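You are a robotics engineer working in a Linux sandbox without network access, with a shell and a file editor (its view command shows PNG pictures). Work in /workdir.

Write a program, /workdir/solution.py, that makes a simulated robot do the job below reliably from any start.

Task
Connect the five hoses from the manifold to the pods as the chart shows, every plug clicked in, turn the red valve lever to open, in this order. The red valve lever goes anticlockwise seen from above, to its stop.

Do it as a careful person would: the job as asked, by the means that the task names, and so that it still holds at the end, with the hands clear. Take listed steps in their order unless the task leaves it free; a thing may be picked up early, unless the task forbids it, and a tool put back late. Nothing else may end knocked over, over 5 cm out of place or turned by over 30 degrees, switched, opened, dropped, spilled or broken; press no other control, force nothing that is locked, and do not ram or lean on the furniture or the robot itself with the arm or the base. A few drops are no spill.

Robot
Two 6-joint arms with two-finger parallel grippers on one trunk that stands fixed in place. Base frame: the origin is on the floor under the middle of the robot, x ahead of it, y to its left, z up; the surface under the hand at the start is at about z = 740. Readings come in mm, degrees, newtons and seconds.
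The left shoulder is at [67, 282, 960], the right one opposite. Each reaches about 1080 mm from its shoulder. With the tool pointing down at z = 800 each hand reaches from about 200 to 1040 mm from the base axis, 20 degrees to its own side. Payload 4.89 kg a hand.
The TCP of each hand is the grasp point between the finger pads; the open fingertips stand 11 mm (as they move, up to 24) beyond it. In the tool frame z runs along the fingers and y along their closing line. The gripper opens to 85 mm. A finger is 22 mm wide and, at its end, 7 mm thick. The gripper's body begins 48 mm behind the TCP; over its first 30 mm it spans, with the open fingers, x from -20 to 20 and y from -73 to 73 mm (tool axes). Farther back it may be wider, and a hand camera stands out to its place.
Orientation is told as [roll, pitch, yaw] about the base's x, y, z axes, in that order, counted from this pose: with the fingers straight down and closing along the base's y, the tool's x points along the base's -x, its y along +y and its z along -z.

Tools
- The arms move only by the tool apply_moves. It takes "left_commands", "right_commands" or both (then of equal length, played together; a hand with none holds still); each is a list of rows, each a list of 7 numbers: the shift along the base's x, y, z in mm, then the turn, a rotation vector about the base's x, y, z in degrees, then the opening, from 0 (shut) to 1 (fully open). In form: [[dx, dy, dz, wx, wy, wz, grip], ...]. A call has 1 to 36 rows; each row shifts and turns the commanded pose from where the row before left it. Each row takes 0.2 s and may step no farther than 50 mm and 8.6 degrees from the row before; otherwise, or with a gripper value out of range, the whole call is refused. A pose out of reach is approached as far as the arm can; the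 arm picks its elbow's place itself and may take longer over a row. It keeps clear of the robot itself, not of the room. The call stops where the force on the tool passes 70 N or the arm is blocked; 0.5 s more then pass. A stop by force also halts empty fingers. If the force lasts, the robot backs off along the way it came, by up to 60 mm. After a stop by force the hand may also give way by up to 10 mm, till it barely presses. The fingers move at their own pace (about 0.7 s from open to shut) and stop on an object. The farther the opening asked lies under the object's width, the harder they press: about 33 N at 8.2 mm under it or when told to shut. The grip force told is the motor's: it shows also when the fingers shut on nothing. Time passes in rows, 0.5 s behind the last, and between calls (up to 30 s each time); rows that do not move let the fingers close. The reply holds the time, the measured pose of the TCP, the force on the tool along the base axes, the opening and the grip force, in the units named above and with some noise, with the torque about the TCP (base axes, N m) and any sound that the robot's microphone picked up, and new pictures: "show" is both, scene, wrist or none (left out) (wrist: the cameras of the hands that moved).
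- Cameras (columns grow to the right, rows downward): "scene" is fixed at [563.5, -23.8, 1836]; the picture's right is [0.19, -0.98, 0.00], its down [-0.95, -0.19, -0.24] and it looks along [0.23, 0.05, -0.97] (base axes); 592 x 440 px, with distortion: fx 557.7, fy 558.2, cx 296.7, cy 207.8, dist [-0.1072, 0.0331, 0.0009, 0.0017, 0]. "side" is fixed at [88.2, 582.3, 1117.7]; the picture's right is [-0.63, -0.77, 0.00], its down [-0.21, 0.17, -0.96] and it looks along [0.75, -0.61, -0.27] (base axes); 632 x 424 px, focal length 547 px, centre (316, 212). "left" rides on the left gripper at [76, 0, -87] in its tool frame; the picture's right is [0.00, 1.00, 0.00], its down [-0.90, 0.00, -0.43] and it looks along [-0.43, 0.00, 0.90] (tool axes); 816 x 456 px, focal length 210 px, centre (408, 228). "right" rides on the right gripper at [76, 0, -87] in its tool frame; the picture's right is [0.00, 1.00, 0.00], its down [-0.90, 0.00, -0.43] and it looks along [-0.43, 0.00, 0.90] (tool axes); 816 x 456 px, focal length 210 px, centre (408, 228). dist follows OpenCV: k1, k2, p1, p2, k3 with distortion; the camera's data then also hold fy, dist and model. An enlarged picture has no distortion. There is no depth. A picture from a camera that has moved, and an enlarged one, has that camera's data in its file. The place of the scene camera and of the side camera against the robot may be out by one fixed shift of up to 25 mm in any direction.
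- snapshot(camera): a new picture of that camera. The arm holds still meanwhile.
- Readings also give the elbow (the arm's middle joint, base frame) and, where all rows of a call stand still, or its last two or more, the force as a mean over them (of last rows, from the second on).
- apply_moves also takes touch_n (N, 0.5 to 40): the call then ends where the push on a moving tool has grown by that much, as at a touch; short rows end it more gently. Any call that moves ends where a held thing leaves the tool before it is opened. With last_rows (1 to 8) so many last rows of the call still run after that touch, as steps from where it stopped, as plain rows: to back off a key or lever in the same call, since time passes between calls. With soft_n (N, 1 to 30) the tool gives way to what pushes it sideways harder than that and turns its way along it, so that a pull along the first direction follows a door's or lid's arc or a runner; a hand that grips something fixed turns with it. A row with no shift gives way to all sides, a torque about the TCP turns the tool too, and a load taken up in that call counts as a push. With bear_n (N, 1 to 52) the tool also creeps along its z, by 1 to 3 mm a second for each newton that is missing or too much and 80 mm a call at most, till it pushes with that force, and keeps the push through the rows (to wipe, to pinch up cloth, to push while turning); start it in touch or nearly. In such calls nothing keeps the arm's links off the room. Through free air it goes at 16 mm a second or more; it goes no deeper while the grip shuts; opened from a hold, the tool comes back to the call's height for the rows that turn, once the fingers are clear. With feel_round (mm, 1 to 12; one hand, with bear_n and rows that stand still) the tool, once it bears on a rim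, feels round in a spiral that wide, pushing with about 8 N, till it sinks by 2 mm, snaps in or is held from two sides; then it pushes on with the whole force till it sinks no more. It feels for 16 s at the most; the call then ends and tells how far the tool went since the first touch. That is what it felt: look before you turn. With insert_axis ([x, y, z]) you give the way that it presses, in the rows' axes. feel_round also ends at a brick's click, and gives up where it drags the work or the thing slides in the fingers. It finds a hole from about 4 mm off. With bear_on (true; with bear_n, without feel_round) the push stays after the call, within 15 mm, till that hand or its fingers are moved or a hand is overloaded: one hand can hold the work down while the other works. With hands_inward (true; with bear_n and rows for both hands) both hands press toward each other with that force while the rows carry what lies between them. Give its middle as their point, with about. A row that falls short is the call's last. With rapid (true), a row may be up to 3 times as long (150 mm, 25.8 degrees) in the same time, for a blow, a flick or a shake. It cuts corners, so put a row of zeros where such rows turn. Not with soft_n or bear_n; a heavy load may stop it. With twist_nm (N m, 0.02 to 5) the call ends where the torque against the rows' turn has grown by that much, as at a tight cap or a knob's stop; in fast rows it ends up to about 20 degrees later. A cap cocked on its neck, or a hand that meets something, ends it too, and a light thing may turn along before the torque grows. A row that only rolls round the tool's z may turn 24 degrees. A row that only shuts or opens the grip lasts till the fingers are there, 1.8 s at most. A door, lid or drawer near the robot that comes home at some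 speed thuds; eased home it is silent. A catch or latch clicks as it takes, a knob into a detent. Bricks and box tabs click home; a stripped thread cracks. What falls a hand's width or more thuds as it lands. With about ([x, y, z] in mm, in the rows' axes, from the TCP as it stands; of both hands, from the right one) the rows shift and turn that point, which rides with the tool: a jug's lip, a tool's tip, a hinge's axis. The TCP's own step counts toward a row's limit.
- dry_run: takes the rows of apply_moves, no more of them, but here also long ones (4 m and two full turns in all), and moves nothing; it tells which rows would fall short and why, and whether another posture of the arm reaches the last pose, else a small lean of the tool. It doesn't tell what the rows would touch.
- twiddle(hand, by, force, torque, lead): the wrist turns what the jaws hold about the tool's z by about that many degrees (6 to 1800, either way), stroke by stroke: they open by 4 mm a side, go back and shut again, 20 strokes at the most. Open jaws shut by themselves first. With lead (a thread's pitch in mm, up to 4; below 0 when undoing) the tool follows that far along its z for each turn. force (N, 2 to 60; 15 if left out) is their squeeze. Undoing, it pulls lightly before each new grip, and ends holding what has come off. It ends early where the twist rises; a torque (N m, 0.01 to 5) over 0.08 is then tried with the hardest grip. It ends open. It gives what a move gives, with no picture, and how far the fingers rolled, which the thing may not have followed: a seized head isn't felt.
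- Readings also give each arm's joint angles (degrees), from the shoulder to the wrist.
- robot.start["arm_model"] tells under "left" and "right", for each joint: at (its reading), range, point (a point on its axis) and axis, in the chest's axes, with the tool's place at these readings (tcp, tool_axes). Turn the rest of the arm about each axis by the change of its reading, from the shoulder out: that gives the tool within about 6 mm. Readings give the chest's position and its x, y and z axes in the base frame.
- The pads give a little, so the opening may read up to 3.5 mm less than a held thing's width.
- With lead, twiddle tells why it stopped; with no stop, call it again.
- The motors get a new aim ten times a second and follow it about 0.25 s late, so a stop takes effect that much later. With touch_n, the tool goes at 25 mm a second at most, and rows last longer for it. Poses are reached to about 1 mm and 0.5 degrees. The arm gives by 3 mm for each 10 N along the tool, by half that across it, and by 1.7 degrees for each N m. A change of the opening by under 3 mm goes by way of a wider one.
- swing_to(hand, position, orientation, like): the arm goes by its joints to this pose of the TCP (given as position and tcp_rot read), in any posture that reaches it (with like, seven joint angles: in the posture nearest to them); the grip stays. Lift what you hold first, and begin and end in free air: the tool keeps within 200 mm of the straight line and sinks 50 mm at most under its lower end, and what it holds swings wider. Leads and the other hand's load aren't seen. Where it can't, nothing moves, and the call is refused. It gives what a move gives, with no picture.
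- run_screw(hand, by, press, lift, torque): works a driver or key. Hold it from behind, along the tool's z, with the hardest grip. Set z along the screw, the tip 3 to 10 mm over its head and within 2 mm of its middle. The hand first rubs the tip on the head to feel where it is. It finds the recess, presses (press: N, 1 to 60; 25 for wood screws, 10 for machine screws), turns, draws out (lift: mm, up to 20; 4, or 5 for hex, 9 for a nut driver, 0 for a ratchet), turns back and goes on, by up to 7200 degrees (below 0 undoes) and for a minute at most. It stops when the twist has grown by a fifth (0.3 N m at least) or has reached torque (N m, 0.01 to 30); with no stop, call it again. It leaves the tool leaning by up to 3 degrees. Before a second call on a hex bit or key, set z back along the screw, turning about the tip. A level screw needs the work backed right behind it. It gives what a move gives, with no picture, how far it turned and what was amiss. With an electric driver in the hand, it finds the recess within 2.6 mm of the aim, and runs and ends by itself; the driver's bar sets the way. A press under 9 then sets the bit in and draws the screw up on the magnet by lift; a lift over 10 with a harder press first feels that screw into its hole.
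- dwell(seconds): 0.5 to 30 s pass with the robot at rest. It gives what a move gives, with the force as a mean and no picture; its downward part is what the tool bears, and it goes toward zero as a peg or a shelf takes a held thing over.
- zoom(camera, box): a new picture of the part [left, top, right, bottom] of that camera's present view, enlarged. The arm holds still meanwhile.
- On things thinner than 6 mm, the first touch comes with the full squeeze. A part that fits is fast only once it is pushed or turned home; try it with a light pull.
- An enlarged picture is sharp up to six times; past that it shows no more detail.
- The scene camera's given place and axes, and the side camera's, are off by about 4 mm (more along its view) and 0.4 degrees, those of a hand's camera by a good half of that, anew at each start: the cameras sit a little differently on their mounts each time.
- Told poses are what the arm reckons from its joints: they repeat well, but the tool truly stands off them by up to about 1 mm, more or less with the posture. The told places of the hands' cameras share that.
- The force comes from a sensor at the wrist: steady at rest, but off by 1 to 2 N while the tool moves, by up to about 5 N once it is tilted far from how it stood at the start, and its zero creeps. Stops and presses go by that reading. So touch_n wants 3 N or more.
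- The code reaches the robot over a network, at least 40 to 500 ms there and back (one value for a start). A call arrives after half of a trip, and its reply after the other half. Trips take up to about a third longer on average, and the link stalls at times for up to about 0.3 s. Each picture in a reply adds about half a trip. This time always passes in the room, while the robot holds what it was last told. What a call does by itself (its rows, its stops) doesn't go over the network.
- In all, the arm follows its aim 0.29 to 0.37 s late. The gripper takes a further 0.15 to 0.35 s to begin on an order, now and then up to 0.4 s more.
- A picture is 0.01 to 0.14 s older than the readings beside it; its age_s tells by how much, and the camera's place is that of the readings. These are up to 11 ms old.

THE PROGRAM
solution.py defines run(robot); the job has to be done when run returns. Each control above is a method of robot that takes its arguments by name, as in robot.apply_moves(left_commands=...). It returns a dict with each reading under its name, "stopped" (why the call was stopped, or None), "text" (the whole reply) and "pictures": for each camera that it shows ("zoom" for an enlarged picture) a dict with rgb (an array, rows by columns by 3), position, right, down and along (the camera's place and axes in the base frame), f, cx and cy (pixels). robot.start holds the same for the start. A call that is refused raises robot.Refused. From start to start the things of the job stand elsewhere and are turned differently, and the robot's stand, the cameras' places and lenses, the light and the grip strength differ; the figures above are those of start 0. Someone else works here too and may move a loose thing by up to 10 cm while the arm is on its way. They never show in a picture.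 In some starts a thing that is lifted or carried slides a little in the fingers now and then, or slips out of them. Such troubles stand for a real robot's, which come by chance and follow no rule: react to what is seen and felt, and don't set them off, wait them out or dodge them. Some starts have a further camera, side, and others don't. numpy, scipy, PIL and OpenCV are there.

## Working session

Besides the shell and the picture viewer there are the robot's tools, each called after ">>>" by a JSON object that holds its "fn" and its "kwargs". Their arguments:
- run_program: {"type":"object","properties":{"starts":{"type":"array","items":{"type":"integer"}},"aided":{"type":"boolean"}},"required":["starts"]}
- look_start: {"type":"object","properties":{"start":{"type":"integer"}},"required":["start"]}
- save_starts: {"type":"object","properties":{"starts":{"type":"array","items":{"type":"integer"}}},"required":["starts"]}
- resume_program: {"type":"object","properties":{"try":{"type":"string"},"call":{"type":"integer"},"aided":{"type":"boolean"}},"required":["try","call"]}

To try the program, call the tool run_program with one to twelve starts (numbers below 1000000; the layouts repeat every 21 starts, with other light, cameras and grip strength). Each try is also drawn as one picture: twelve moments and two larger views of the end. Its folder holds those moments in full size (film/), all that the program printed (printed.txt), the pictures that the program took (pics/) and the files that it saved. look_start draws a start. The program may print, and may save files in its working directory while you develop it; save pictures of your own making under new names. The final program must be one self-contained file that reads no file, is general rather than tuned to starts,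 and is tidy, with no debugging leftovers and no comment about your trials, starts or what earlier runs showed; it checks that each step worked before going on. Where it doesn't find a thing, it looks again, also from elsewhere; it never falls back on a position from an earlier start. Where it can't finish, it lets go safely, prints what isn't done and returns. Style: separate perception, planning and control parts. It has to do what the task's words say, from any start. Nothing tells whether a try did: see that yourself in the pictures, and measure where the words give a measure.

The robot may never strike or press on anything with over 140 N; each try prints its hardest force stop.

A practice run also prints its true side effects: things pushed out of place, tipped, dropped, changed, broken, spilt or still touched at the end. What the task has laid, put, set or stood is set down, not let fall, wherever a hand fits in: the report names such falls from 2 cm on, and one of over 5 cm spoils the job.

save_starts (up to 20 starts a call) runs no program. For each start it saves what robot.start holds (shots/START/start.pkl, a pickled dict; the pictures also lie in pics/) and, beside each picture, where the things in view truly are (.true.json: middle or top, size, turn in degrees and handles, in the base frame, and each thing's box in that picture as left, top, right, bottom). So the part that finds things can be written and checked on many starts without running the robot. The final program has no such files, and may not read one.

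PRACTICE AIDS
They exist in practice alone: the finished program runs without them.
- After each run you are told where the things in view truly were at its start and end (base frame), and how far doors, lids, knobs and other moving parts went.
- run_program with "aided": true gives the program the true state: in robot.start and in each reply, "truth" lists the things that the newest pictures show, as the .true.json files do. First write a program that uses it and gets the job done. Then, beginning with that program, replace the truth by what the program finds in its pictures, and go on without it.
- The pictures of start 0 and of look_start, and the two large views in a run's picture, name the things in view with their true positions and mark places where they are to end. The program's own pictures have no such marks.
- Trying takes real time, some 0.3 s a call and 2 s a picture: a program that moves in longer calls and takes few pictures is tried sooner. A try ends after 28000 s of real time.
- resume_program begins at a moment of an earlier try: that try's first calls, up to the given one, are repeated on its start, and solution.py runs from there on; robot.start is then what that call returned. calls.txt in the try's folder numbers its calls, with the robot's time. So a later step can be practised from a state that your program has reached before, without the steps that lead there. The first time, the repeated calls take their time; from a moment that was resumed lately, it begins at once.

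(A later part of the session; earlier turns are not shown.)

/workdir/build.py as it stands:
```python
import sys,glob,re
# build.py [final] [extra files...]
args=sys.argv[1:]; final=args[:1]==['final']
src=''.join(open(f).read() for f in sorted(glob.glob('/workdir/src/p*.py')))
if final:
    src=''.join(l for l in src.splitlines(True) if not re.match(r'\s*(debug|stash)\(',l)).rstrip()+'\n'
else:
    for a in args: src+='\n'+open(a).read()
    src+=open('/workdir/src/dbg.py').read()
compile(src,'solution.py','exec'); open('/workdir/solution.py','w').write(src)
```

```bash
cd /workdir && python3 build.py final && wc solution.py && sed -n 1,560p solution.py
```

```text
  2109  12672 103029 solution.py
"""Connects five hoses from a manifold to five pods as a chart shows, then opens the valve.

The hand cameras find the manifold, the pods, the lever and the chart, and read the chart. For each
hose, one hand lifts it by its tube, each hand takes one of the hanging plugs, and both plugs are
pushed in till they click and tried with a light pull. Once all ten plugs are seen in their sockets,
the lever is pushed round to its stop.
"""
import itertools
from dataclasses import dataclass, field

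import cv2
import numpy as np
from scipy import ndimage
from scipy.optimize import least_squares, linear_sum_assignment
from scipy.spatial import cKDTree
from scipy.spatial.transform import Rotation

# ======================================================================================
# Geometry (mm and degrees, base frame unless said otherwise)
# ======================================================================================

X, Y, Z = np.eye(3)
HANDS = ("left", "right")
SIDE = {"left": 1, "right": -1}
OTHER = {"left": "right", "right": "left"}
TOOL_DOWN = np.diag([-1.0, 1.0, -1.0])
TABLE_Z = 740.0
FULL_OPENING, FINGERTIP, PAD_HALF_WIDTH = 85.0, 24.0, 11.0


class Trouble(Exception):
    """A step did not work."""


class NoWay(Trouble):
    """A pose cannot be reached; nothing has moved."""


def unit(v):
    v = np.asarray(v, float)
    return v / np.maximum(np.linalg.norm(v, axis=-1, keepdims=True), 1e-9)


def length(v):
    return np.linalg.norm(v, axis=-1)


def flat(v):
    return np.asarray(v, float) * [1, 1, 0]


def turn(axis, angle):
    return Rotation.from_rotvec(unit(axis) * angle, degrees=True).as_matrix()


def turn_vector(matrix):
    return Rotation.from_matrix(matrix).as_rotvec(degrees=True)


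def heading(azimuth):
    a = np.radians(azimuth)
    return np.stack([np.cos(a), np.sin(a), np.zeros_like(a)], -1)


def azimuth_of(v):
    return float(np.degrees(np.arctan2(v[1], v[0])))


def wrap(angle):
    return (angle + 180) % 360 - 180


def angle_between(a, b):
    return float(np.degrees(np.arccos(np.clip(unit(a) @ unit(b), -1, 1))))


def aligning(a, b):
    """The least rotation that takes direction a to direction b."""
    axis = np.cross(a, b)
    if length(axis) < 1e-6:
        axis = np.cross(a, X if abs(a[0]) < 0.9 else Y)
    return turn(axis, angle_between(a, b))


class Pose:
    """A place p and axes R (columns)."""

    def __init__(self, p=(0, 0, 0), R=None):
        self.p = np.array(p, float)
        self.R = np.eye(3) if R is None else np.array(R, float)

    def __matmul__(self, other):
        return Pose(self(other.p), self.R @ other.R)

    def __call__(self, points):
        return np.asarray(points, float) @ self.R.T + self.p

    def inverse(self):
        return Pose(-self.R.T @ self.p, self.R.T)

    def shifted(self, shift):
        return Pose(self.p + shift, self.R)

    def nudged(self, step):
        """Moved by a shift and a rotation vector in its own axes."""
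        return self @ Pose(step[:3], Rotation.from_rotvec(step[3:], degrees=True).as_matrix())


# ======================================================================================
# Perception: pictures, colours and outline fitting
# ======================================================================================

COLOURS = ("red", "yellow", "green", "blue", "white")
# name: middle hue, half width of the hue, least saturation
HUES = {"red": (1, 14, 0.45), "yellow": (44, 14, 0.55), "green": (130, 35, 0.33),
        "blue": (218, 24, 0.42), "brass": (40, 17, 0.52)}


def ramp(value, low, high):
    return np.clip((value - low) / (high - low), 0, 1)


def colour_map(rgb, name):
    """How well each pixel fits the named colour, from 0 to 1."""
    hue, sat, val = cv2.split(cv2.cvtColor(np.asarray(rgb, np.float32), cv2.COLOR_RGB2HSV))
    if name == "white":
        return ramp(sat, 0.32, 0.22) * ramp(val, 55, 85)
    middle, half, least = HUES[name]
    return (ramp(np.abs(wrap(hue - middle)), half + 4, half - 2)
            * ramp(sat, least - 0.06, least + 0.06) * ramp(val, 16, 32))


class View:
    """An undistorted picture and the pose of its camera (right, down, along)."""

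    def __init__(self, picture, correction=None):
        self.rgb = np.asarray(picture["rgb"], np.float32)
        u, _, vt = np.linalg.svd(np.stack([picture[k] for k in ("right", "down", "along")], 1))
        self.told = Pose(picture["position"], u @ vt)
        self.pose = self.told @ (correction or Pose())
        self.f = float(picture["f"])
        self.centre = np.array([picture["cx"], picture["cy"]], float) - 0.5
        self.size = np.array(self.rgb.shape[1::-1])
        self.smooth = cv2.GaussianBlur(self.rgb, (0, 0), 0.8)
        self._maps = {}

    def project(self, points):
        local = (np.asarray(points, float) - self.pose.p) @ self.pose.R
        return self.centre + self.f * local[..., :2] / np.maximum(local[..., 2:], 1.0)

    def scale(self, point):
        """Pixels to the millimetre at that point."""
        return self.f / max((point - self.pose.p) @ self.pose.R[:, 2], 1.0)

    def shows(self, points, margin=0):
        pixels = self.project(points)
        return np.all((pixels >= margin) & (pixels <= self.size - 1 - margin), -1)

    def shows_past_fingers(self, points):
        return self.shows(points) & (self.project(points)[..., 1] < self.centre[1] + 0.1 * self.f)

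    def colour(self, name):
        if name not in self._maps:
            self._maps[name] = colour_map(self.smooth, name)
        return self._maps[name]


def sample(image, pixels, border=cv2.BORDER_CONSTANT):
    """The image's values at any array of pixel places."""
    places = np.asarray(pixels, np.float32).reshape(-1, 2)
    count, width = len(places), 256
    places = np.pad(places, ((0, -count % width), (0, 0))).reshape(-1, width, 2)
    values = cv2.remap(image, places, None, cv2.INTER_LINEAR, borderMode=border)
    return values.reshape(-1, *image.shape[2:])[:count].reshape(np.shape(pixels)[:-1] + image.shape[2:])


class Plan:
    """A flat grid (rows along its x, columns along its y) onto which views are redrawn square-on."""

    def __init__(self, pose, half_x, half_y, step):
        self.step, self.pose = step, pose @ Pose([-half_x, -half_y, 0])
        self.shape = int(2 * half_x / step) + 1, int(2 * half_y / step) + 1
        self.points = self.place(np.moveaxis(np.indices(self.shape), 0, -1))

    def place(self, cells):
        return self.pose(np.asarray(cells, float) @ np.eye(3)[:2] * self.step)

    def cell(self, points):
        return self.pose.inverse()(points)[..., :2] / self.step

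    def draw(self, view, image):
        return sample(image, view.project(self.points))

    def mask(self, view, colour):
        return self.draw(view, view.colour(colour)) > 0.5

    def read(self, image, points):
        return sample(image.astype(np.float32), self.cell(points)[..., ::-1], cv2.BORDER_REPLICATE)

    def best(self, scores):
        return self.points[np.unravel_index(scores.argmax(), scores.shape)]

    def depth(self, mask):
        """How far each cell lies inside the mask, in mm."""
        return cv2.distanceTransform(mask.astype(np.uint8), cv2.DIST_L2, cv2.DIST_MASK_PRECISE) * self.step

    def grown(self, mask, by):
        return self.depth(~mask) <= by

    def opened(self, mask, radius):
        return self.grown(self.depth(mask) > radius, radius)

    def closed(self, mask, radius):
        return self.depth(self.grown(mask, radius)) > radius

    def oblong(self, mask):
        """Middle, long direction, length and width of the least rectangle round a mask."""
        corners = self.place(cv2.boxPoints(cv2.minAreaRect(np.argwhere(mask).astype(np.float32))))
        short, long = sorted(np.diff(corners[:3], axis=0), key=length)
        return corners.mean(0), unit(long), length(long), length(short)


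def blobs(mask, least=1):
    """The connected parts of a mask, the largest first."""
    labels, _ = ndimage.label(mask, np.ones((3, 3)))
    sizes = np.bincount(labels.ravel())[1:]
    return [labels == i + 1 for i in np.argsort(-sizes)[:40] if sizes[i] >= least]


def rim(radius, height, azimuths):
    """Points and tangents on a circle round the z axis."""
    return radius * heading(azimuths) + height * Z, heading(azimuths + 90)


def segment(a, b, count):
    """Points and tangents on a straight edge."""
    share = (np.arange(count)[:, None] + 0.5) / count
    return a + (b - a) * share, np.tile(unit(b - a), (count, 1))


def flanks(eye, low, high, count):
    """Both sides of the outline of a cone round z, between two (radius, height) pairs."""
    half = np.degrees(np.arccos(min(low[0] / max(length(eye[:2]), 1e-6), 1)))
    outs = [heading(azimuth_of(eye) + sign * half) for sign in (-1, 1)]
    return [segment(low[0] * out + low[1] * Z, high[0] * out + high[1] * Z, count) for out in outs]


def edge_profiles(view, pose, outline, reach):
    """Where the picture has edges across each point of a model's outline.

    Returns the edges' offsets and strengths, and how the points follow a nudge of the pose (all in mm).
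    """
    points, tangents = (np.concatenate(part) for part in zip(*outline(pose.inverse()(view.pose.p))))
    pixels = view.project(pose(points))
    along = unit(view.project(pose(points + 0.2 * tangents)) - pixels)
    across = along[:, ::-1] * [1, -1]
    scale = view.scale(pose.p)
    span = int(reach * scale) + 4
    steps = np.arange(-span, span + 1.0)
    spread = np.linspace(-1, 1, 5) * max(1.0, 0.4 * scale)
    strip = (pixels[:, None, None] + across[:, None, None] * steps[:, None, None]
             + along[:, None, None] * spread[:, None])
    profile = sample(view.smooth, strip, cv2.BORDER_REPLICATE).mean(2)
    slope = length(profile[:, 2:] - profile[:, :-2]) / 2
    before, here, after = slope[:, :-2], slope[:, 1:-1], slope[:, 2:]
    peak = (here > before) & (here >= after)
    offsets = (steps[2:-2] + peak * 0.5 * (after - before) / np.maximum(2 * here - before - after, 1e-6)) / scale
    strengths = peak * here ** 2 / (here ** 2 + 5.0 ** 2) * view.shows(pose(points), 3)[:, None]
    follows = np.stack([np.sum((view.project(pose.nudged(0.05 * e)(points)) - pixels) * across, 1)
                        for e in np.eye(6)], 1) / (0.05 * scale)
    return offsets, strengths, follows


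def fit_outline(views, pose, outline, doubt, widths=(1.2, 0.7, 0.4, 0.2, 0.12)):
    """Moves a model until its outline lies on the pictures' edges.

    doubt tells how far each of the pose's six figures may be out. Returns the pose and the share
    of the outline that found an edge.
    """
    start, stiffness = pose, np.diag(1 / np.square(np.asarray(doubt, float)))
    for width in widths:
        found = [(*edge_profiles(view, pose, outline, 3 * width), max(width, 0.7 / view.scale(pose.p)))
                 for view in views]
        gone = start.inverse() @ pose
        gone, step = np.append(gone.p, turn_vector(gone.R)), np.zeros(6)
        for _ in range(8):
            matrix, vector, support = stiffness.copy(), -stiffness @ gone, []
            for offsets, strengths, follows, sigma in found:
                weights = strengths * np.exp(-0.5 * ((offsets - (follows @ step)[:, None]) / sigma) ** 2)
                total = weights.sum(1) + 1e-9
                trust = total / (total + 0.25) / (3 * sigma) ** 2
                matrix += follows.T @ (follows * trust[:, None])
                vector += follows.T @ (trust * (weights * offsets).sum(1) / total)
                support.append(weights.max(1))
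            step = np.linalg.solve(matrix, vector)
        pose = pose.nudged(step)
    return pose, float(np.concatenate(support).mean())


# ======================================================================================
# Perception: plugs and sockets
# ======================================================================================
# A plug's frame has its origin at the tip of the pin and z towards the hose. A socket's place is
# the middle of the top of its black collar.

PIN_LENGTH, NUT_TOP, SLEEVE_TOP = 14.5, 22.0, 43.3
SLEEVE_MIDDLE = 32.0
SLEEVE_RADIUS, HOSE_RADIUS = 7.03, 3.0
COLLAR_RADIUS, MOUTH_RADIUS, COLLAR_HEIGHT, SEAL_DEPTH = 8.75, 5.7, 46.0, 2.6
LEAST_FIT, SURE_FIT = 0.4, 0.5     # shares of an outline that find an edge


def fits_sleeve(opening):
    """Whether fingers that stand so far apart can be holding a plug."""
    return 11 < opening < 17.5


def held_plug_outline(eye):
    """The edges of a plug that finger pads on its sleeve leave in plain view."""
    front = azimuth_of(eye) + np.linspace(-65, 65, 9)
    boot = (4.92, 44.3), (3.37, 49.4)
    parts = flanks(eye, (3.92, 3), (3.92, 9), 5) + flanks(eye, *boot, 4)
    parts += [rim(2.7, -0.2, front[2:-2]), rim(SLEEVE_RADIUS, NUT_TOP, front),
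              rim(SLEEVE_RADIUS, SLEEVE_TOP, front), rim(*boot[0], front), rim(*boot[1], front)]
    corners = 8.45 * heading(np.arange(7) * 60.0)
    facing = [(eye - corners[i]) @ (corners[i] + corners[i + 1]) > 0 for i in range(6)]
    for i in range(6):
        if facing[i]:
            parts += [segment(corners[i] + z * Z, corners[i + 1] + z * Z, 5) for z in (PIN_LENGTH, NUT_TOP)]
        if facing[i] or facing[i - 1]:
            parts.append(segment(corners[i] + (PIN_LENGTH + 0.5) * Z, corners[i] + (NUT_TOP - 1.5) * Z, 5))
    return parts


def plug_outline(eye):
    return held_plug_outline(eye) + flanks(eye, (SLEEVE_RADIUS, NUT_TOP + 2), (SLEEVE_RADIUS, SLEEVE_TOP - 1), 8)


def collar_outline(eye):
    near = azimuth_of(eye)
    return [rim(COLLAR_RADIUS, 0, near + np.arange(0, 360, 10.0)),
            rim(MOUTH_RADIUS, 0.15, near + np.arange(0, 360, 15.0)),
            rim(4.4, -1.35, near + np.arange(90, 271, 15.0))]


def plug_likeness(view, colour, nuts, axes):
    """For many guesses (middle of the nut, axis): how much the picture looks like such a plug."""
    side = unit(np.cross(axes, view.pose.p - nuts))
    frame = np.stack([np.cross(side, axes), side, axes], 1)

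    def read(image, points):
        return sample(image, view.project(nuts[:, None] + np.array(points, float) @ frame))

    on_sleeve = [(f, s, z) for z in (7, 14, 22) for f, s in ((4.5, -5.3), (7, 0), (4.5, 5.3))]
    pairs = [((0, 6.2 * s, z), (0, 8 * s, z)) for z in (8, 15, 22) for s in (-1, 1)]
    pairs += [((0, 2 * s, 38), (0, 4.5 * s, 38)) for s in (-1, 1)]
    inside, outside = (read(view.smooth, points) for points in zip(*pairs))
    nut = read(view.colour("brass"), [(5.5, -5.5, 0), (8, 0, -2.3), (8, 0, 2.3), (5.5, 5.5, 0)]).mean(1)
    pin = 1 - read(view.colour("brass"), [(4, 0, -14), (8, 0, -6)]).mean(1)
    sleeve = read(view.colour(colour), on_sleeve).mean(1)
    hose = read(view.colour(colour), [(0, 0, 33), (0, 0, 41)]).mean(1)
    contrast = np.sqrt(ramp(length(inside - outside), 6, 70)).mean(1)
    return nut * sleeve * (0.3 + 0.7 * pin) * (0.5 + 0.5 * hose) * (0.1 + 0.9 * contrast)


def search_plugs(view, colour, guess, reach, ranges=(1.0,), leans=(-12, -6, 0, 6, 12), most=1):
    """Rough poses of the plugs that a view shows near the guess, the likeliest first.

    ranges are shares of the guess's distance from the camera, and leans turn it in the picture.
    """
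    eye, nut_height, upright = view.pose.p, (PIN_LENGTH + NUT_TOP) / 2, guess.R[:, 2]
    frame = aligning(Z, unit(guess(nut_height * Z) - eye))
    places = Plan(Pose(guess(nut_height * Z), frame), reach, reach, 1.5).points.reshape(-1, 3)
    size = max(1, int(4 * view.scale(guess.p)))
    places = places[sample(cv2.blur(view.colour("brass"), (size, size)), view.project(places)) > 0.55]
    if not len(places):
        return []
    rng = np.random.default_rng(0)
    places = np.vstack([eye + (rng.permutation(places)[:3000] - eye) * share for share in ranges])
    axes = np.tile([turn(frame[:, 2], lean) @ upright for lean in leans], (len(places), 1))
    nuts = np.repeat(places, len(leans), 0) + 2 * axes

    def score(nuts, axes):
        return plug_likeness(view, colour, nuts, axes) * (0.5 + 0.5 * (axes @ upright) ** 2)

    scores, found = score(nuts, axes), []
    wander = (frame * [1, 1, 4 * (len(ranges) > 1)]).T
    while scores.max() > 0.08 and len(found) < most + 2:
        nut, axis = nuts[scores.argmax()], axes[scores.argmax()]
        for point in (nut, nut + 15 * axis):
            scores[length(view.project(nuts) - view.project(point)) < 11 * view.scale(nut)] = 0
        for spread in (2.0, 1.5, 1.0, 0.7):
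            tried = nut + rng.normal(0, spread, (300, 3)) @ wander, unit(axis + rng.normal(0, spread / 20, (300, 3)))
            likeness = score(*tried)
            top = np.argsort(-likeness)[:20]
            nut, axis = tried[0][top].mean(0), unit(tried[1][top].mean(0))
        found.append((likeness[top].mean(), Pose(nut - axis * nut_height, aligning(Z, axis))))
    found.sort(key=lambda item: -item[0])
    return [pose for likeness, pose in found[:most] if likeness > 0.2]


def find_plugs(view, colour, near):
    """Rough poses of what may be plugs that hang near a place."""
    plugs = search_plugs(view, colour, Pose(near), 160, np.geomspace(0.6, 1.45, 6), range(-36, 37, 12), 4)
    return [Pose(plug(25 * Z) - 25 * Z, aligning(Z, plug.R[:, 2] + Z)) for plug in plugs]


def fit_plug(view, starts, outline):
    """The best fit of a plug's outline from any of the starts, whichever way its nut is turned."""
    doubt = (length(starts[0].p - view.pose.p) / 40,) * 3 + (10, 10, 15)
    fits = [fit_outline([view], start @ Pose(R=turn(Z, roll)), outline, doubt, (1.2, 0.7, 0.35))
            for start in starts for roll in range(0, 60, 15)]
    fits = [fit_outline([view], pose, outline, doubt, (0.25, 0.15, 0.12))
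            for pose, _ in sorted(fits, key=lambda fit: -fit[1])[:3]]
    return max(fits, key=lambda fit: fit[1])


def swung(plug, axis, angle, height):
    """The plug turned about a point of its own axis."""
    R = turn(axis, angle) @ plug.R
    return Pose(plug(height * Z) - height * R[:, 2], R)


def measure_plug(view, colour, guess):
    """A free plug's exact pose from an enlarged view, or None."""
    eye, fits = view.pose.p, []
    for share in (1, 0.92, 1.08, 0.85, 0.78, 1.17, 0.72, 0.66):
        trial = guess.shifted((share - 1) * (guess(18 * Z) - eye))
        rough, = search_plugs(view, colour, trial, 24) or [trial]
        sideways = unit(np.cross(rough.p - eye, rough.R[:, 2]))
        axis = unit(guess.R[:, 2] - sideways * (guess.R[:, 2] @ sideways))
        start = Pose(rough(25 * Z) - 25 * axis, aligning(Z, axis))
        fits.append(fit_plug(view, [swung(start, sideways, lean, 25) for lean in (0, -12, 12, -24, 24)], plug_outline))
        if fits[-1][1] > SURE_FIT:
            break
    plug, support = max(fits, key=lambda fit: fit[1])
    return plug if support > LEAST_FIT else None


def middle_of_swing(plugs):
    tip, top = np.mean([plug([0 * Z, Z]) for plug in plugs], 0)
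    return Pose(tip, aligning(Z, top - tip))


def measure_held_plug(view, tool, hold):
    """A held plug's exact pose in the tool frame, from a guess at it; or None."""
    for shifts in ([(0, 0, 0)], itertools.product((-8, -4, 0, 4, 8), (-7, -3.5, 0, 3.5), (-12, 0, 12))):
        starts = [tool @ swung(hold, Y, lean, SLEEVE_MIDDLE).shifted(x * X + s * hold.R[:, 2]) for x, s, lean in shifts]
        plug, support = fit_plug(view, starts, held_plug_outline)
        if support > SURE_FIT:
            break
    return tool.inverse() @ plug if support > LEAST_FIT else None


def tube_likeness(view, colour, points, tangents):
    """For many guesses: how much the picture looks like a hose that runs there."""
    side = 2 * HOSE_RADIUS * unit(np.cross(tangents, view.pose.p - points))
    middle, *beside = (sample(view.smooth, view.project(points + share * side)) for share in (0, -1, 1))
    contrast = ramp(length(beside - middle).min(0), 6, 40)
    return sample(view.colour(colour), view.project(points)) * (0.3 + 0.7 * contrast)


def trace_lead(views, colour, plug):
    """The course of the hose next to a plug, in the plug's frame, from views taken from different sides."""
    rng, step = np.random.default_rng(0), 7.0
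    courses, scores = plug([[SLEEVE_TOP * Z, (SLEEVE_TOP + step) * Z]]), np.zeros(1)
    for _ in range(18):
        parents = rng.integers(len(courses), size=3000)
        last, bend = courses[parents, -1], rng.normal(0, 0.25, (len(parents), 3))
        ahead = unit(unit(last - courses[parents, -2]) + bend)
        points = last + step * ahead
        scores = scores[parents] + sum(tube_likeness(view, colour, points, ahead) for view in views) - length(bend) ** 2
        best = np.argsort(-scores)[:150]
        courses, scores = np.concatenate([courses[parents], points[:, None]], 1)[best], scores[best]
    return plug.inverse()(courses[0])


def plug_stands(view, colour, socket):
    """Whether the view shows a plug of that colour standing in the socket."""
    nuts = socket + (NUT_TOP - PIN_LENGTH) / 2 * Z + np.array(list(itertools.product((-1.5, 0, 1.5), repeat=3)))
    return plug_likeness(view, colour, nuts, np.tile(Z, (len(nuts), 1))).max() > 0.12


def collar_likeness(view, plan):
    """For each cell of the plan: how much a dark ring of the collar's size seems to lie round it."""
    image = cv2.GaussianBlur(plan.draw(view, view.rgb), (0, 0), 0.25 / plan.step)
    slopes = [s / plan.step for s in np.gradient(image, axis=(0, 1))]
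    brightest, seen = image.max(-1), view.shows(plan.points)
    dark = (ramp(brightest, 190, 100) * ramp(brightest - image.min(-1), 45, 20) * seen).astype(np.float32)
    ring, outer, inner = np.zeros((3, *dark.shape))
    ways = heading(np.arange(0, 360, 15.0))[:, :2]
    for way in ways:
        def at(field_, radius):
            return ndimage.shift(field_, np.round(-way * radius / plan.step), order=0)

        edge = length(slopes[0] * way[0] + slopes[1] * way[1])
        skew = length(slopes[0] * way[1] - slopes[1] * way[0])
        edge = edge ** 2 / (edge ** 2 + 6 * skew ** 2 + 100)
        ring += at(dark, (COLLAR_RADIUS + MOUTH_RADIUS) / 2) / len(ways)
        outer += at(edge, COLLAR_RADIUS) / len(ways)
        inner += at(edge, MOUTH_RADIUS - 0.5) / len(ways)
    return ring ** 3 * (0.7 * outer + 0.3 * inner)


def sight_collar(view, guess, reach):
    """Where one view shows the collar that should be near the guess, or None."""
    if not view.shows(guess, 10 * view.scale(guess)):
        return None
    plan = Plan(Pose(guess), reach + 10, reach + 10, 0.4)
    likeness = collar_likeness(view, plan) * (length(plan.points - guess) <= reach)
    if likeness.max() < 0.15:
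        return None
    # The collar's dark side looks much like its top, so the fit is tried at steps along the line of sight.
    sight = unit(guess - view.pose.p)
    step, doubt = unit(flat(sight)) / abs(sight[2]), (2, 2, 0.01, 0.01, 0.01, 0.01)
    starts = [guess] + [plan.best(likeness) + count * step for count in range(-1, 4)]
    fits = [fit_outline([view], Pose(start), collar_outline, doubt, (0.6, 0.4, 0.25, 0.15)) for start in starts]
    pose, support = max(fits, key=lambda fit: fit[1])
    return pose.p if support > 0.25 else None


def adjust_bundle(sightings, sockets, firmness):
    """Fits a hand camera's mounting error and the sockets' places to sightings (view, index, pixel)."""
    def misses(x):
        correction, places = Pose().nudged(x[:6]), sockets + x[6:].reshape(-1, 3)
        out = []
        for view, index, pixel in sightings:
            local = (view.told @ correction).inverse()(places[index])
            out.append((local[:2] - (pixel - view.centre) / view.f * local[2]) / 0.3)
        return np.concatenate([*out, x[:3] / 3.0, x[3:6] / 0.3, x[6:] * firmness])

    fit = least_squares(misses, np.zeros(6 + sockets.size), loss="soft_l1")
    spread = 0.3 * float(np.median(np.abs(fit.fun[:2 * len(sightings)])))
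    return Pose().nudged(fit.x[:6]), sockets + fit.x[6:].reshape(-1, 3), spread


# ======================================================================================
# Perception: the manifold, the pods, the chart, the lever and the loose hoses
# ======================================================================================

POD_TO_SOCKET, POD_HEIGHT, LEVER_HEIGHT = 41.0, 40.0, 48.0
MANIFOLD_HALF_WIDTH, MANIFOLD_HEIGHT = 17.0, 30.0
CHART_LEAN, CHART_HEIGHT, CHART_MARGIN = 29.0, 300.0, 25.0
TUBE_OPENINGS = (24.0, 17.0, 13.0)


def facing_robot(middle, along):
    """A level frame with y along the given line, to the left, and x away from the robot."""
    left = unit(flat(along)) * np.sign(np.cross(middle, along)[2])
    return Pose(middle, np.stack([np.cross(left, Z), left, Z], 1))


def find_manifold(view):
    """The frame of the long blue block, or None."""
    plan = Plan(Pose([800, 0, TABLE_Z + MANIFOLD_HEIGHT]), 350, 600, 2.0)
    bars = [plan.oblong(blob) for blob in blobs(plan.closed(plan.opened(plan.mask(view, "blue"), 8), 16), 800)]
    bars = [bar for bar in bars if 220 < bar[2] < 300 and 25 < bar[3] < 90]
    if not bars:
        return None
    middle, along, _, width = min(bars, key=lambda bar: bar[0][0])
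```

```bash
cd /workdir && sed -n 560,1060p solution.py
```

```text
    middle, along, _, width = min(bars, key=lambda bar: bar[0][0])
    return facing_robot(middle, along) @ Pose([width / 2 - MANIFOLD_HALF_WIDTH, 0, -MANIFOLD_HEIGHT])


def highest_peaks(plan, scores, count, apart):
    scores, peaks = scores.copy(), []
    for _ in range(count):
        peaks.append((plan.best(scores), scores.max()))
        scores[length(plan.points - peaks[-1][0]) < apart] = -1
    return peaks


def pod_likeness(view, plan):
    """For each cell of the plan: how much the dark, rounded square of a pod's lid seems to lie round it."""
    grey = np.log(plan.draw(view, view.rgb).mean(-1) + 20)
    out = length(np.maximum(np.abs(np.moveaxis(np.indices((49, 49)), 0, -1) - 24.0) * plan.step - 13, 0))
    scores = []
    for radius in np.arange(4.5, 7.6, 0.5):
        seal, beside = ramp(np.abs(out - radius), 1.7, 0.7), ramp(np.abs(np.abs(out - radius) - 2.9), 1.1, 0.1)
        scores.append(cv2.filter2D(grey, -1, (beside / beside.sum() - seal / seal.sum()).astype(np.float32)))
    return np.max(scores, 0) * (plan.depth(view.shows(plan.points, 2)) > 30)


def find_sockets(view, manifold):
    """The five ports, the five pods' sockets and the pods' middles, each from left to right; or None."""
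    tops = Plan(manifold @ Pose([-170, 0, POD_HEIGHT]), 120, 240, 1.0)
    pods = highest_peaks(tops, pod_likeness(view, tops), 5, 45)
    plan = Plan(manifold @ Pose([-110, 0, COLLAR_HEIGHT]), 150, 220, 0.6)
    likeness, local = collar_likeness(view, plan), manifold.inverse()(plan.points)
    ports = highest_peaks(plan, likeness * (np.abs(local[..., 0]) < 12) * (np.abs(local[..., 1]) < 125), 5, 35)
    inlets = [highest_peaks(plan, likeness * (length(flat(plan.points - pod - manifold.R[:, 0] * POD_TO_SOCKET)) < 10),
                            1, 0)[0] for pod, _ in pods]
    if min(score for _, score in pods) < 0.2 or min(score for _, score in ports + inlets) < 0.12:
        return None
    return [np.array(sorted((place for place, _ in group), key=lambda place: -place @ manifold.R[:, 1]))
            for group in (ports, inlets, pods)]


def glyph(mask):
    """The largest mark in a mask, brought to a standard size."""
    marks = blobs(mask)
    if not marks:
        return np.zeros(256)
    box = marks[0][ndimage.find_objects(marks[0].astype(int))[0]]
    small = cv2.GaussianBlur(cv2.resize(box.astype(np.float32), (16, 16), interpolation=cv2.INTER_AREA), (0, 0), 0.7)
    return unit(small.ravel() - small.mean())


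def read_label(view, pose, half, sign):
    """The light (sign 1) or dark (sign -1) mark on a flat place, as a glyph."""
    grey = sign * Plan(pose, half, 14, 0.5).draw(view, view.rgb)[..., 0]
    return glyph(grey > np.percentile(grey, [4, 96]).mean())


def read_numerals(view, manifold, ports):
    """The labels on the manifold's front, under its ports."""
    drop = manifold.R @ [-MANIFOLD_HALF_WIDTH, 0, MANIFOLD_HEIGHT / 2 - COLLAR_HEIGHT - 2]
    return [read_label(view, Pose(port + drop, manifold.R @ turn(Y, -90) @ turn(Z, 180)), 12, 1) for port in ports]


def read_letters(view, manifold, pods):
    """The labels on top of the pods."""
    return [read_label(view, Pose(pod, manifold.R @ turn(Z, 180)), 14, -1) for pod in pods]


def match_labels(on_chart, on_things):
    """For each label of the chart, the thing that bears it; a near tie goes to the same order."""
    likeness = np.array(on_chart) @ np.array(on_things).T
    return linear_sum_assignment(-likeness - 0.3 * np.eye(len(likeness)))[1]


def chart_plan(foot, width):
    sheet = foot @ Pose(R=turn(Y, CHART_LEAN - 90)) @ Pose([CHART_HEIGHT / 2, 0, 0], turn(Z, 180))
    return Plan(sheet, CHART_HEIGHT / 2 - 8, width / 2 - 8, 1.0)


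def chart_ink(plan, view, colour):
    """Where the chart is printed in that colour, however pale the picture makes it."""
    hue, saturation, _ = cv2.split(cv2.cvtColor(plan.draw(view, view.smooth), cv2.COLOR_RGB2HSV))
    return (np.abs(wrap(hue - HUES[colour][0])) < HUES[colour][1] + 7) & (saturation > 0.3)


def chart_bars(plan, view):
    """The blue bar that stands for the manifold on the chart."""
    return blobs(plan.opened(plan.closed(chart_ink(plan, view, "blue"), 20), 14), 8000)


def find_chart(view, manifold):
    """The level frame at the middle of the chart's foot and the chart's width, or None."""
    plan = Plan(manifold @ Pose([140, 0, 0]), 155, 480, 1.5)
    grey = plan.draw(view, view.smooth).min(-1)
    sheets = blobs(plan.opened(plan.closed(plan.opened(grey > 0.65 * np.percentile(grey, 95), 5), 12), 12), 8000)
    if not sheets:
        return None
    columns = np.flatnonzero(sheets[0].any(0))
    edge = plan.place(np.c_[sheets[0].argmax(0)[columns], columns])
    lines = [np.abs(np.cross(unit(b - a), edge - a)[:, 2]) < 3 for a, b in zip(edge[::8], edge[80::8])]
    edge = edge[max(lines, key=np.sum)] if lines else edge[:1]
    if length(edge[-1] - edge[0]) < 200:
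        return None
    foot = facing_robot(edge.mean(0), np.linalg.svd(edge - edge.mean(0), full_matrices=False)[2][0])
    plan = chart_plan(foot, 700)
    bars = chart_bars(plan, view)
    if not bars:
        return None
    middle, _, width, _ = plan.oblong(bars[0])
    return foot @ Pose(foot.inverse()(middle) * Y), width + 2 * CHART_MARGIN


def read_chart(view, foot, width):
    """The chart's lines as {colour: (numeral, letter)} with the glyphs of both rows, or None."""
    plan = chart_plan(foot, width)
    bars = chart_bars(plan, view)
    if not bars:
        return None
    rows, columns = np.indices(plan.shape)
    below = (rows > rows[bars[0]].mean()) & ~plan.grown(bars[0], 3)
    ends, lowest = {}, []
    for colour in COLOURS[:4]:
        line = plan.opened(chart_ink(plan, view, colour) & below, 1.5)
        if line.sum() < 200:
            return None
        lowest.append(rows[line].max())
        ends[colour] = [columns[line & near].mean() for near in (rows < rows[line].min() + 8, rows > lowest[-1] - 8)]
    grey = plan.draw(view, view.smooth)[..., 0]
    bar, band = plan.depth(bars[0]) > 1, np.abs(rows - np.median(lowest) - 25) < 21
    numerals = plan.opened(bar & (grey > np.percentile(grey[bar], [40, 98]).mean()), 1.0)
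    letters = plan.opened(band & (grey < np.percentile(grey[band], [2, 40]).mean()), 1.0)
    labels = [sorted(blobs(mask, 60)[:5], key=lambda blob: columns[blob].mean()) for mask in (numerals, letters)]
    if min(map(len, labels)) < 5:
        return None
    lines = {colour: tuple(int(np.argmin([abs(columns[blob].mean() - end) for blob in row]))
                           for row, end in zip(labels, both)) for colour, both in ends.items()}
    unused = [set(range(5)) - set(taken) for taken in zip(*lines.values())]
    if max(map(len, unused)) > 1:
        return None
    lines["white"] = tuple(rest.pop() for rest in unused)
    return lines, *([glyph(blob) for blob in row] for row in labels)


def find_lever(view, manifold):
    """The middle and the direction of the lever's red grip, or None."""
    plan = Plan(manifold @ Pose([0, 0, LEVER_HEIGHT]), 110, 290, 0.7)
    grips = [plan.oblong(blob) for blob in blobs(plan.opened(plan.closed(plan.mask(view, "red"), 1), 8), 1200)]
    grips = [grip for grip in grips if 42 < grip[2] < 75 and grip[3] < 32]
    return grips[0][:2] if grips else None


@dataclass
class LyingHose:
    """A loose hose as seen from above."""
    points: np.ndarray      # along the middle of the tube
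    tangents: np.ndarray
    spare: dict             # for each opening, the room left round fingers that straddle each point
    bend: np.ndarray        # the middle of the bend
    ends: np.ndarray        # halfway between the plugs

    def legs(self):
        return unit(flat(self.ends - self.bend))


class TableMap:
    """A view redrawn on the table, with a mask for each hose's colour."""

    def __init__(self, view, middle, solids, half=(300, 360)):
        self.eye = view.pose.p
        self.plan = plan = Plan(Pose([*middle[:2], TABLE_Z + HOSE_RADIUS]), *half, 0.75)
        seen = view.shows_past_fingers(plan.points)
        self.masks = {colour: plan.mask(view, colour) & seen & ~self.hidden_by(solids, colour) for colour in COLOURS}
        self.nuts = plan.opened(plan.mask(view, "brass"), 4.5)
        grey, window = plan.draw(view, view.smooth).min(-1), np.ones((int(34 / plan.step),) * 2, np.uint8)
        self.masks["white"] &= (grey > 105) & (cv2.morphologyEx(grey, cv2.MORPH_TOPHAT, window) > 55)

    def on_table(self, points):
        """Where points appear on the map."""
        rays = points - self.eye
        return self.eye + rays * (self.plan.pose.p[2] - self.eye[2]) / np.minimum(rays[..., 2:], -20)

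    def hidden_by(self, solids, colour):
        hidden = np.zeros(self.plan.shape, np.uint8)
        for box in solids:
            if colour in box.colours:
                cells = self.plan.cell(self.on_table(box.corners()))
                cv2.fillConvexPoly(hidden, cv2.convexHull(np.round(cells[:, ::-1]).astype(np.int32)), 1)
        return hidden > 0

    def read(self, image, points):
        return self.plan.read(image, self.on_table(points))

    def hose(self, colour):
        """The mask of the hose of that colour, or None."""
        plan = self.plan
        pieces = [piece for piece in blobs(plan.closed(self.masks[colour], 1), 150) if plan.oblong(piece)[2] > 26]
        if not pieces:
            return None
        own = np.any(pieces, 0)
        own &= blobs(plan.grown(own, 18))[0]
        return own if own.sum() * plan.step ** 2 > 500 else None


def trace_tube(plan, own):
    """Points and tangents along the middle of a hose's tube, and the middles of its plugs."""
    depth = cv2.GaussianBlur(plan.depth(own), (0, 0), 1.0)
    ridge = own & (depth > 1.6) & (depth > cv2.dilate(depth, np.ones((3, 3))) - 0.25)
    radius = np.clip(np.median(depth[ridge]), HOSE_RADIUS, 2 * HOSE_RADIUS) if ridge.any() else HOSE_RADIUS
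    plugs = [plan.points[blob].mean(0) for blob in blobs(depth > 1.8 * radius, 25)[:2]]
    points, area = plan.points[ridge & ~plan.grown(depth > 1.6 * radius, 9)], plan.points[own]
    points = points[np.unique(np.round(points / 2), axis=0, return_index=True)[1]]
    kept, tangents = [], []
    for point, near in zip(points, cKDTree(area).query_ball_point(points, 3 * radius)):
        spread, axes = np.linalg.eigh(np.cov(area[near].T))
        if spread[2] > 3 * spread[1]:
            kept.append(point + axes[:, 1] * ((area[near].mean(0) - point) @ axes[:, 1]))
            tangents.append(axes[:, 2])
    return np.array(kept), np.array(tangents), plugs


def raise_tube(points, eye, colour, others):
    """Moves a tube's points up their lines of sight to where the other maps show the tube too."""
    heights = np.arange(0, 200, 2.0)
    raised = points[:, None] + (eye - points)[:, None] * (heights / (eye[2] - points[0, 2]))[:, None]
    blurred = [cv2.GaussianBlur(table.masks[colour].astype(np.float32), (0, 0), 2.5) for table in others]
    agreement = sum(table.read(mask.clip(0, 0.85), raised) for table, mask in zip(others, blurred))
    near = np.exp(-0.5 * (length(points[:, None] - points) / 8) ** 2)
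    agreement = near @ agreement / near.sum(1, keepdims=True) - heights / 1000 + 0.1 * (heights == 0)
    return raised[np.arange(len(points)), agreement.argmax(1)], agreement.max(1) / len(others)


def find_hose(tables, colour):
    """The hose of that colour, from a map made from above and others made from the side; or None."""
    top, own = tables[0], tables[0].hose(colour)
    if own is None:
        return None
    plan = top.plan
    points, tangents, plugs = trace_tube(plan, own)
    if len(points) < 30:
        return None
    area = plan.points[own]
    ends = np.mean(plugs or area, 0)
    bend = area[length(area - ends) > length(area - ends).max() - 7].mean(0)
    others = plan.opened((np.any(list(top.masks.values()), 0) | plan.grown(top.nuts, 3)) & ~plan.grown(own, 1.5), 1.0)
    frames = np.stack([tangents, np.cross(Z, tangents)], 1)
    free, free_of_others = plan.depth(~(others | own)), plan.depth(~others)

    def least(image, across):
        spots = np.array(list(itertools.product(np.linspace(-PAD_HALF_WIDTH, PAD_HALF_WIDTH, 7), across)))
        return plan.read(image, points[:, None] + spots @ frames).min(1)

    spare = {opening: np.minimum(least(free, np.outer((-1, 1), opening / 2 + np.array([0, 3.5, 7])).ravel()) + 1,
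                                 least(free_of_others, np.linspace(-1, 1, 11) * (opening / 2 + 7)))
             for opening in TUBE_OPENINGS}
    raised, agreement = raise_tube(points, top.eye, colour, tables[1:])
    bend, ends = (place + (raised - points)[length(points - place).argmin()] for place in (bend, ends))
    sure = agreement > 0.5
    if sure.sum() < 15:
        return None
    return LyingHose(raised[sure], tangents[sure], {opening: room[sure] for opening, room in spare.items()}, bend, ends)


def still_lies(view, colour, hose, place):
    """Whether the view shows the hose where it was seen before, near that place."""
    table = TableMap(view, place, [], (200, 200))
    points = hose.points[view.shows_past_fingers(hose.points) & (length(hose.points - place) < 80)]
    shown = table.plan.grown(table.plan.mask(view, colour) if place[2] > TABLE_Z + 30 else table.masks[colour], 1.0)
    return len(points) > 3 and table.read(shown, points).mean() > 0.7

# ======================================================================================
# Planning: the arms, what is in their way, and routes
# ======================================================================================


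class Arm:
    """One arm's kinematics, and its shape as a set of spheres."""

    def __init__(self, hand, model, chest):
        points, axes = np.array(model["point"]), np.array(model["axis"])
        self.side = SIDE[hand]
        self.base = points[0] + chest
        self.upper = length(np.cross(points[3] - points[1], axes[1]))
        self.fore = length(np.cross(points[4] - points[3], axes[1]))
        self.offset = abs((points[5] - points[0]) @ axes[1])
        self.link = abs((points[6] - points[5]) @ axes[5])
        self.tool = abs((model["tcp"] - points[5]) @ axes[6])
        self.limits = np.delete(np.array(model["range"]), 2, 0)
        self.limits[2, 0], self.limits[4] = 12, (10, 170)

    def wrist(self, pose):
        """The arm's swing, the pitch and direction of the link before the wrist, and the tool's roll against it."""
        reach, pointing = pose(-self.tool * Z) - self.base, pose.R[:, 2]
        swing = azimuth_of(reach) + self.side * np.degrees(np.arcsin(min(self.offset / length(reach[:2]), 0.5)))
        pitch = np.arctan2(-pointing @ heading(swing), -pointing[2])
        link = heading(swing) * np.cos(pitch) - Z * np.sin(pitch)
        return swing, pitch, link, -self.side * np.arctan2(link @ pose.R[:, 1], -link @ pose.R[:, 0])

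    def posture(self, pose):
        """The joint angles and the places of the joints for a pose of the tool, or None."""
        wrist, pointing = pose(-self.tool * Z), pose.R[:, 2]
        reach = wrist - self.base
        if length(reach[:2]) < 2 * self.offset:
            return None
        swing, pitch, link, roll = self.wrist(pose)
        out, across = heading(swing), heading(swing + 90)
        far, high = (reach - self.link * link) @ out, reach[2] - self.link * link[2]
        cosine = (far ** 2 + high ** 2 - self.upper ** 2 - self.fore ** 2) / (2 * self.upper * self.fore)
        if abs(cosine) > 1:
            return None
        bend = np.arccos(cosine)
        lift = np.arctan2(far, high) - np.arctan2(self.fore * np.sin(bend), self.upper + self.fore * cosine)
        angles = np.append(-self.side * swing, np.degrees(
            [lift, bend, lift + bend - pitch, np.arccos(np.clip(-self.side * pointing @ across, -1, 1)), roll]))
        if np.any(angles < self.limits[:, 0] + 4) or np.any(angles > self.limits[:, 1] - 4):
            return None
        inward = -self.side * self.offset * across
        elbow = self.base + self.upper * (out * np.sin(lift) + Z * np.cos(lift))
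        knee = wrist - self.link * link
        return angles, np.array([self.base + inward, elbow + inward, elbow, knee - inward, knee, wrist])

    def strain(self, pose):
        """Near 0 for an easy pose, 1 and more near the arm's limits, infinite beyond them."""
        posture = self.posture(pose)
        if posture is None:
            return np.inf
        room = np.minimum(posture[0] - self.limits[:, 0], self.limits[:, 1] - posture[0])
        return float(np.sum(np.exp(-(room - 4) / 12)))

    def spheres(self, pose, opening):
        """Rows of x, y, z and radius; None where the pose is out of reach."""
        posture = self.posture(pose)
        if posture is None:
            return None
        joints, hand, counts = posture[1], hand_spheres(opening), (5, 1, 6, 1, 1)
        links = np.concatenate([segment(a, b, count)[0] for a, b, count in zip(joints, joints[1:], counts)])
        return np.vstack([np.c_[pose(hand[:, :3]), hand[:, 3]], np.c_[joints, (68, 103, 68, 68, 68, 68)],
                          np.c_[links, np.repeat((82, 56, 56, 56, 56), counts)]])

    def attitude(self, pose):
        """The tool's tilt (a rotation vector) and its yaw, counted on as far as the wrist can roll."""
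        swing, _, _, roll = self.wrist(pose)
        tilt, rolled = aligning(-Z, pose.R[:, 2]), swing + self.side * np.degrees(roll)
        return np.append(turn_vector(tilt), rolled + wrap(azimuth_of(-(tilt.T @ pose.R)[:, 0]) - rolled))

    def between(self, a, b, shares):
        """Tool poses those shares of the way from a to b."""
        first = self.attitude(a)
        attitudes = first + np.outer(shares, self.attitude(b) - first)
        turns = (Rotation.from_rotvec(attitudes[:, :3], degrees=True)
                 * Rotation.from_rotvec(attitudes[:, 3:] * Z, degrees=True)).as_matrix()
        return [Pose(a.p + (b.p - a.p) * share, R @ TOOL_DOWN) for share, R in zip(shares, turns)]

    def extent(self, a, b):
        """How far the tool goes and turns from a to b."""
        way = self.between(a, b, np.linspace(0, 1, 5))
        return length(b.p - a.p), 4 * max(length(turn_vector(r.R @ q.R.T)) for q, r in zip(way, way[1:]))


def hand_spheres(opening):
    """The gripper and its camera in the tool frame: rows of x, y, z and radius."""
    half = opening / 2
    finger = [(x, half + 4, z, 5.5) for x in (-6, 6) for z in (18, 9, 0, -9)]
    finger += [(0, half + 13, -20, 13), (0, half / 2 + 30, -36, 18), (0, half / 4 + 44, -58, 18), (0, 18, -64, 21)]
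    body = [(0, 0, z, 40) for z in (-110, -140, -170, -200)] + [(82, 0, -99, 22), (55, 0, -115, 12)]
    return np.array(finger + [(x, -y, z, r) for x, y, z, r in finger] + body, float)


def pin_sphere(pose, opening):
    """The part of a plug that stands out of the fingers, if their opening is that of a held one."""
    return np.append(pose([14, 0, 38]), 11) if fits_sleeve(opening) else np.empty((0, 4))


def gap(a, b):
    """The least distance between two sets of spheres."""
    return float(np.min(length(a[:, None, :3] - b[:, :3]) - a[:, None, 3] - b[:, 3]))


@dataclass
class Box:
    pose: Pose
    low: tuple
    high: tuple
    colours: tuple = ()     # the hoses' colours that the thing itself shows

    def distance(self, points):
        local = self.pose.inverse()(points)
        beyond = np.maximum(np.array(self.low) - local, local - np.array(self.high))
        return length(np.maximum(beyond, 0)) + np.minimum(beyond.max(-1), 0)

    def corners(self):
        return self.pose(list(itertools.product(*zip(self.low, self.high))))


@dataclass
class Room:
    """The arms and what they have to keep off: solid things, connected hoses and a hanging one."""
    arms: dict
    solids: list = field(default_factory=list)
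    arches: list = field(default_factory=list)
    hanging: list = field(default_factory=list)

    def clearance(self, poses, openings, moving=None):
        """The least gap between the arms, and between the moving arms and anything solid."""
        shapes = {hand: self.arms[hand].spheres(pose, openings[hand]) for hand, pose in poses.items()}
        moving = moving or list(poses)
        if any(shapes[hand] is None for hand in moving):
            return -np.inf
        known = [np.vstack([shape, pin_sphere(poses[hand], openings[hand])])
                 for hand, shape in shapes.items() if shape is not None]
        gaps = [gap(*known) - 8] if len(known) == 2 else []
        for shape in (shapes[hand] for hand in moving):
            gaps.append(np.min(shape[:, 2] - shape[:, 3]) - TABLE_Z)
            gaps += [np.min(box.distance(shape[:, :3]) - shape[:, 3]) for box in self.solids]
        return float(min(gaps))

    def hose_clearance(self, hand, pose, opening):
        shape = self.arms[hand].spheres(pose, opening)
        if shape is None or not self.arches + self.hanging:
            return np.inf
        return gap(shape, np.vstack(self.arches + self.hanging))


def leaning(azimuth, lean):
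    """Tool axes with the wrist leaning towards the azimuth and the camera on the underside."""
    return turn(Z, azimuth - 180) @ turn(Y, -lean) @ TOOL_DOWN


def way_is_free(room, stops, openings, moving, margin):
    """Whether the arms keep the margins (from solid things, from hoses) all along the stops."""
    for here, there in zip(stops, stops[1:]):
        far, turned = np.max([room.arms[hand].extent(here[hand], there[hand]) for hand in moving], 0)
        shares = np.linspace(0, 1, int(max(far / 25, turned / 8)) + 2)[1:]
        for step in zip(*(room.arms[hand].between(here[hand], there[hand], shares) for hand in HANDS)):
            poses = dict(zip(HANDS, step))
            if room.clearance(poses, openings, moving) < margin[0]:
                return False
            if any(room.hose_clearance(hand, poses[hand], openings[hand]) < margin[1] for hand in moving):
                return False
    return True


def plan_route(room, now, goals, openings):
    """Stops (a pose for each hand) that lead to the goals without touching anything."""
    end, moving = {**now, **goals}, list(goals)
    if room.clearance(end, openings, moving) < -5:
        raise NoWay("a pose is out of reach or blocked")
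    margin = (min(12, max(room.clearance(now, openings, moving), -20) - 2, room.clearance(end, openings, moving) - 2),
              min(20, *(room.hose_clearance(h, at[h], openings[h]) - 3 for h in moving for at in (now, end))))

    def via(poses, height, back):
        return {hand: Pose([pose.p[0] - back, pose.p[1] + back * SIDE[hand], max(pose.p[2], height)], pose.R)
                if hand in goals else pose for hand, pose in poses.items()}

    top = max(poses[hand].p[2] for hand in moving for poses in (now, end))
    routes = [[end]]
    for height, back in itertools.product((top, TABLE_Z + 280, TABLE_Z + 380), (0, 70, 140)):
        first, last = via(now, height, back), via(end, height, back)
        routes += [[first, end], [last, end], [first, last, end]]
    for stops in routes:
        if way_is_free(room, [now] + stops, openings, moving, margin):
            return [{hand: stop[hand] for hand in moving} for stop in stops]
    raise NoWay("no free way to a pose")


# ======================================================================================
# Planning: viewpoints, grips, hand-overs and the ways to the sockets and round the valve
# ======================================================================================

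GRIP_LEAN = 36.0                            # between the fingers and a plug, to let its hose pass
GRIP_POINT = np.array([1.0, 0.0, 19.0])     # the middle of a held sleeve, in the tool frame
PLUG_OPENING, STANDOFF = 36.0, 48.0
HOSE_LENGTH, HOVER = 320.0, 10.0
LAYING_HEIGHT = 60.0
LEVER_REACH, VALVE_TRAVEL = 60.0, 90.0


@dataclass
class Link:
    """One line of the chart: a hose and its two sockets."""
    colour: str
    port: int
    inlet: int


@dataclass
class Site:
    """Where the fixed things stand. Each arm has its own reckoning of the sockets (ports first)."""
    manifold: Pose
    sockets: dict
    pods: np.ndarray
    lever: Pose             # on the pivot, with x along the grip as it was found

    def shift(self, by):
        self.manifold, self.lever, self.pods = self.manifold.shifted(by), self.lever.shifted(by), self.pods + by

    def beside(self, hand, x, out, z=TABLE_Z):
        """A place beside the pods, on that hand's side."""
        return np.array([x, self.manifold.p[1] + SIDE[hand] * out, z])

    def nearer_hand(self, place):
        return "left" if place[1] > self.manifold.p[1] else "right"

    def is_aloft(self, plug):
        """Whether a plug neither lies on the table nor stands in a socket."""
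```

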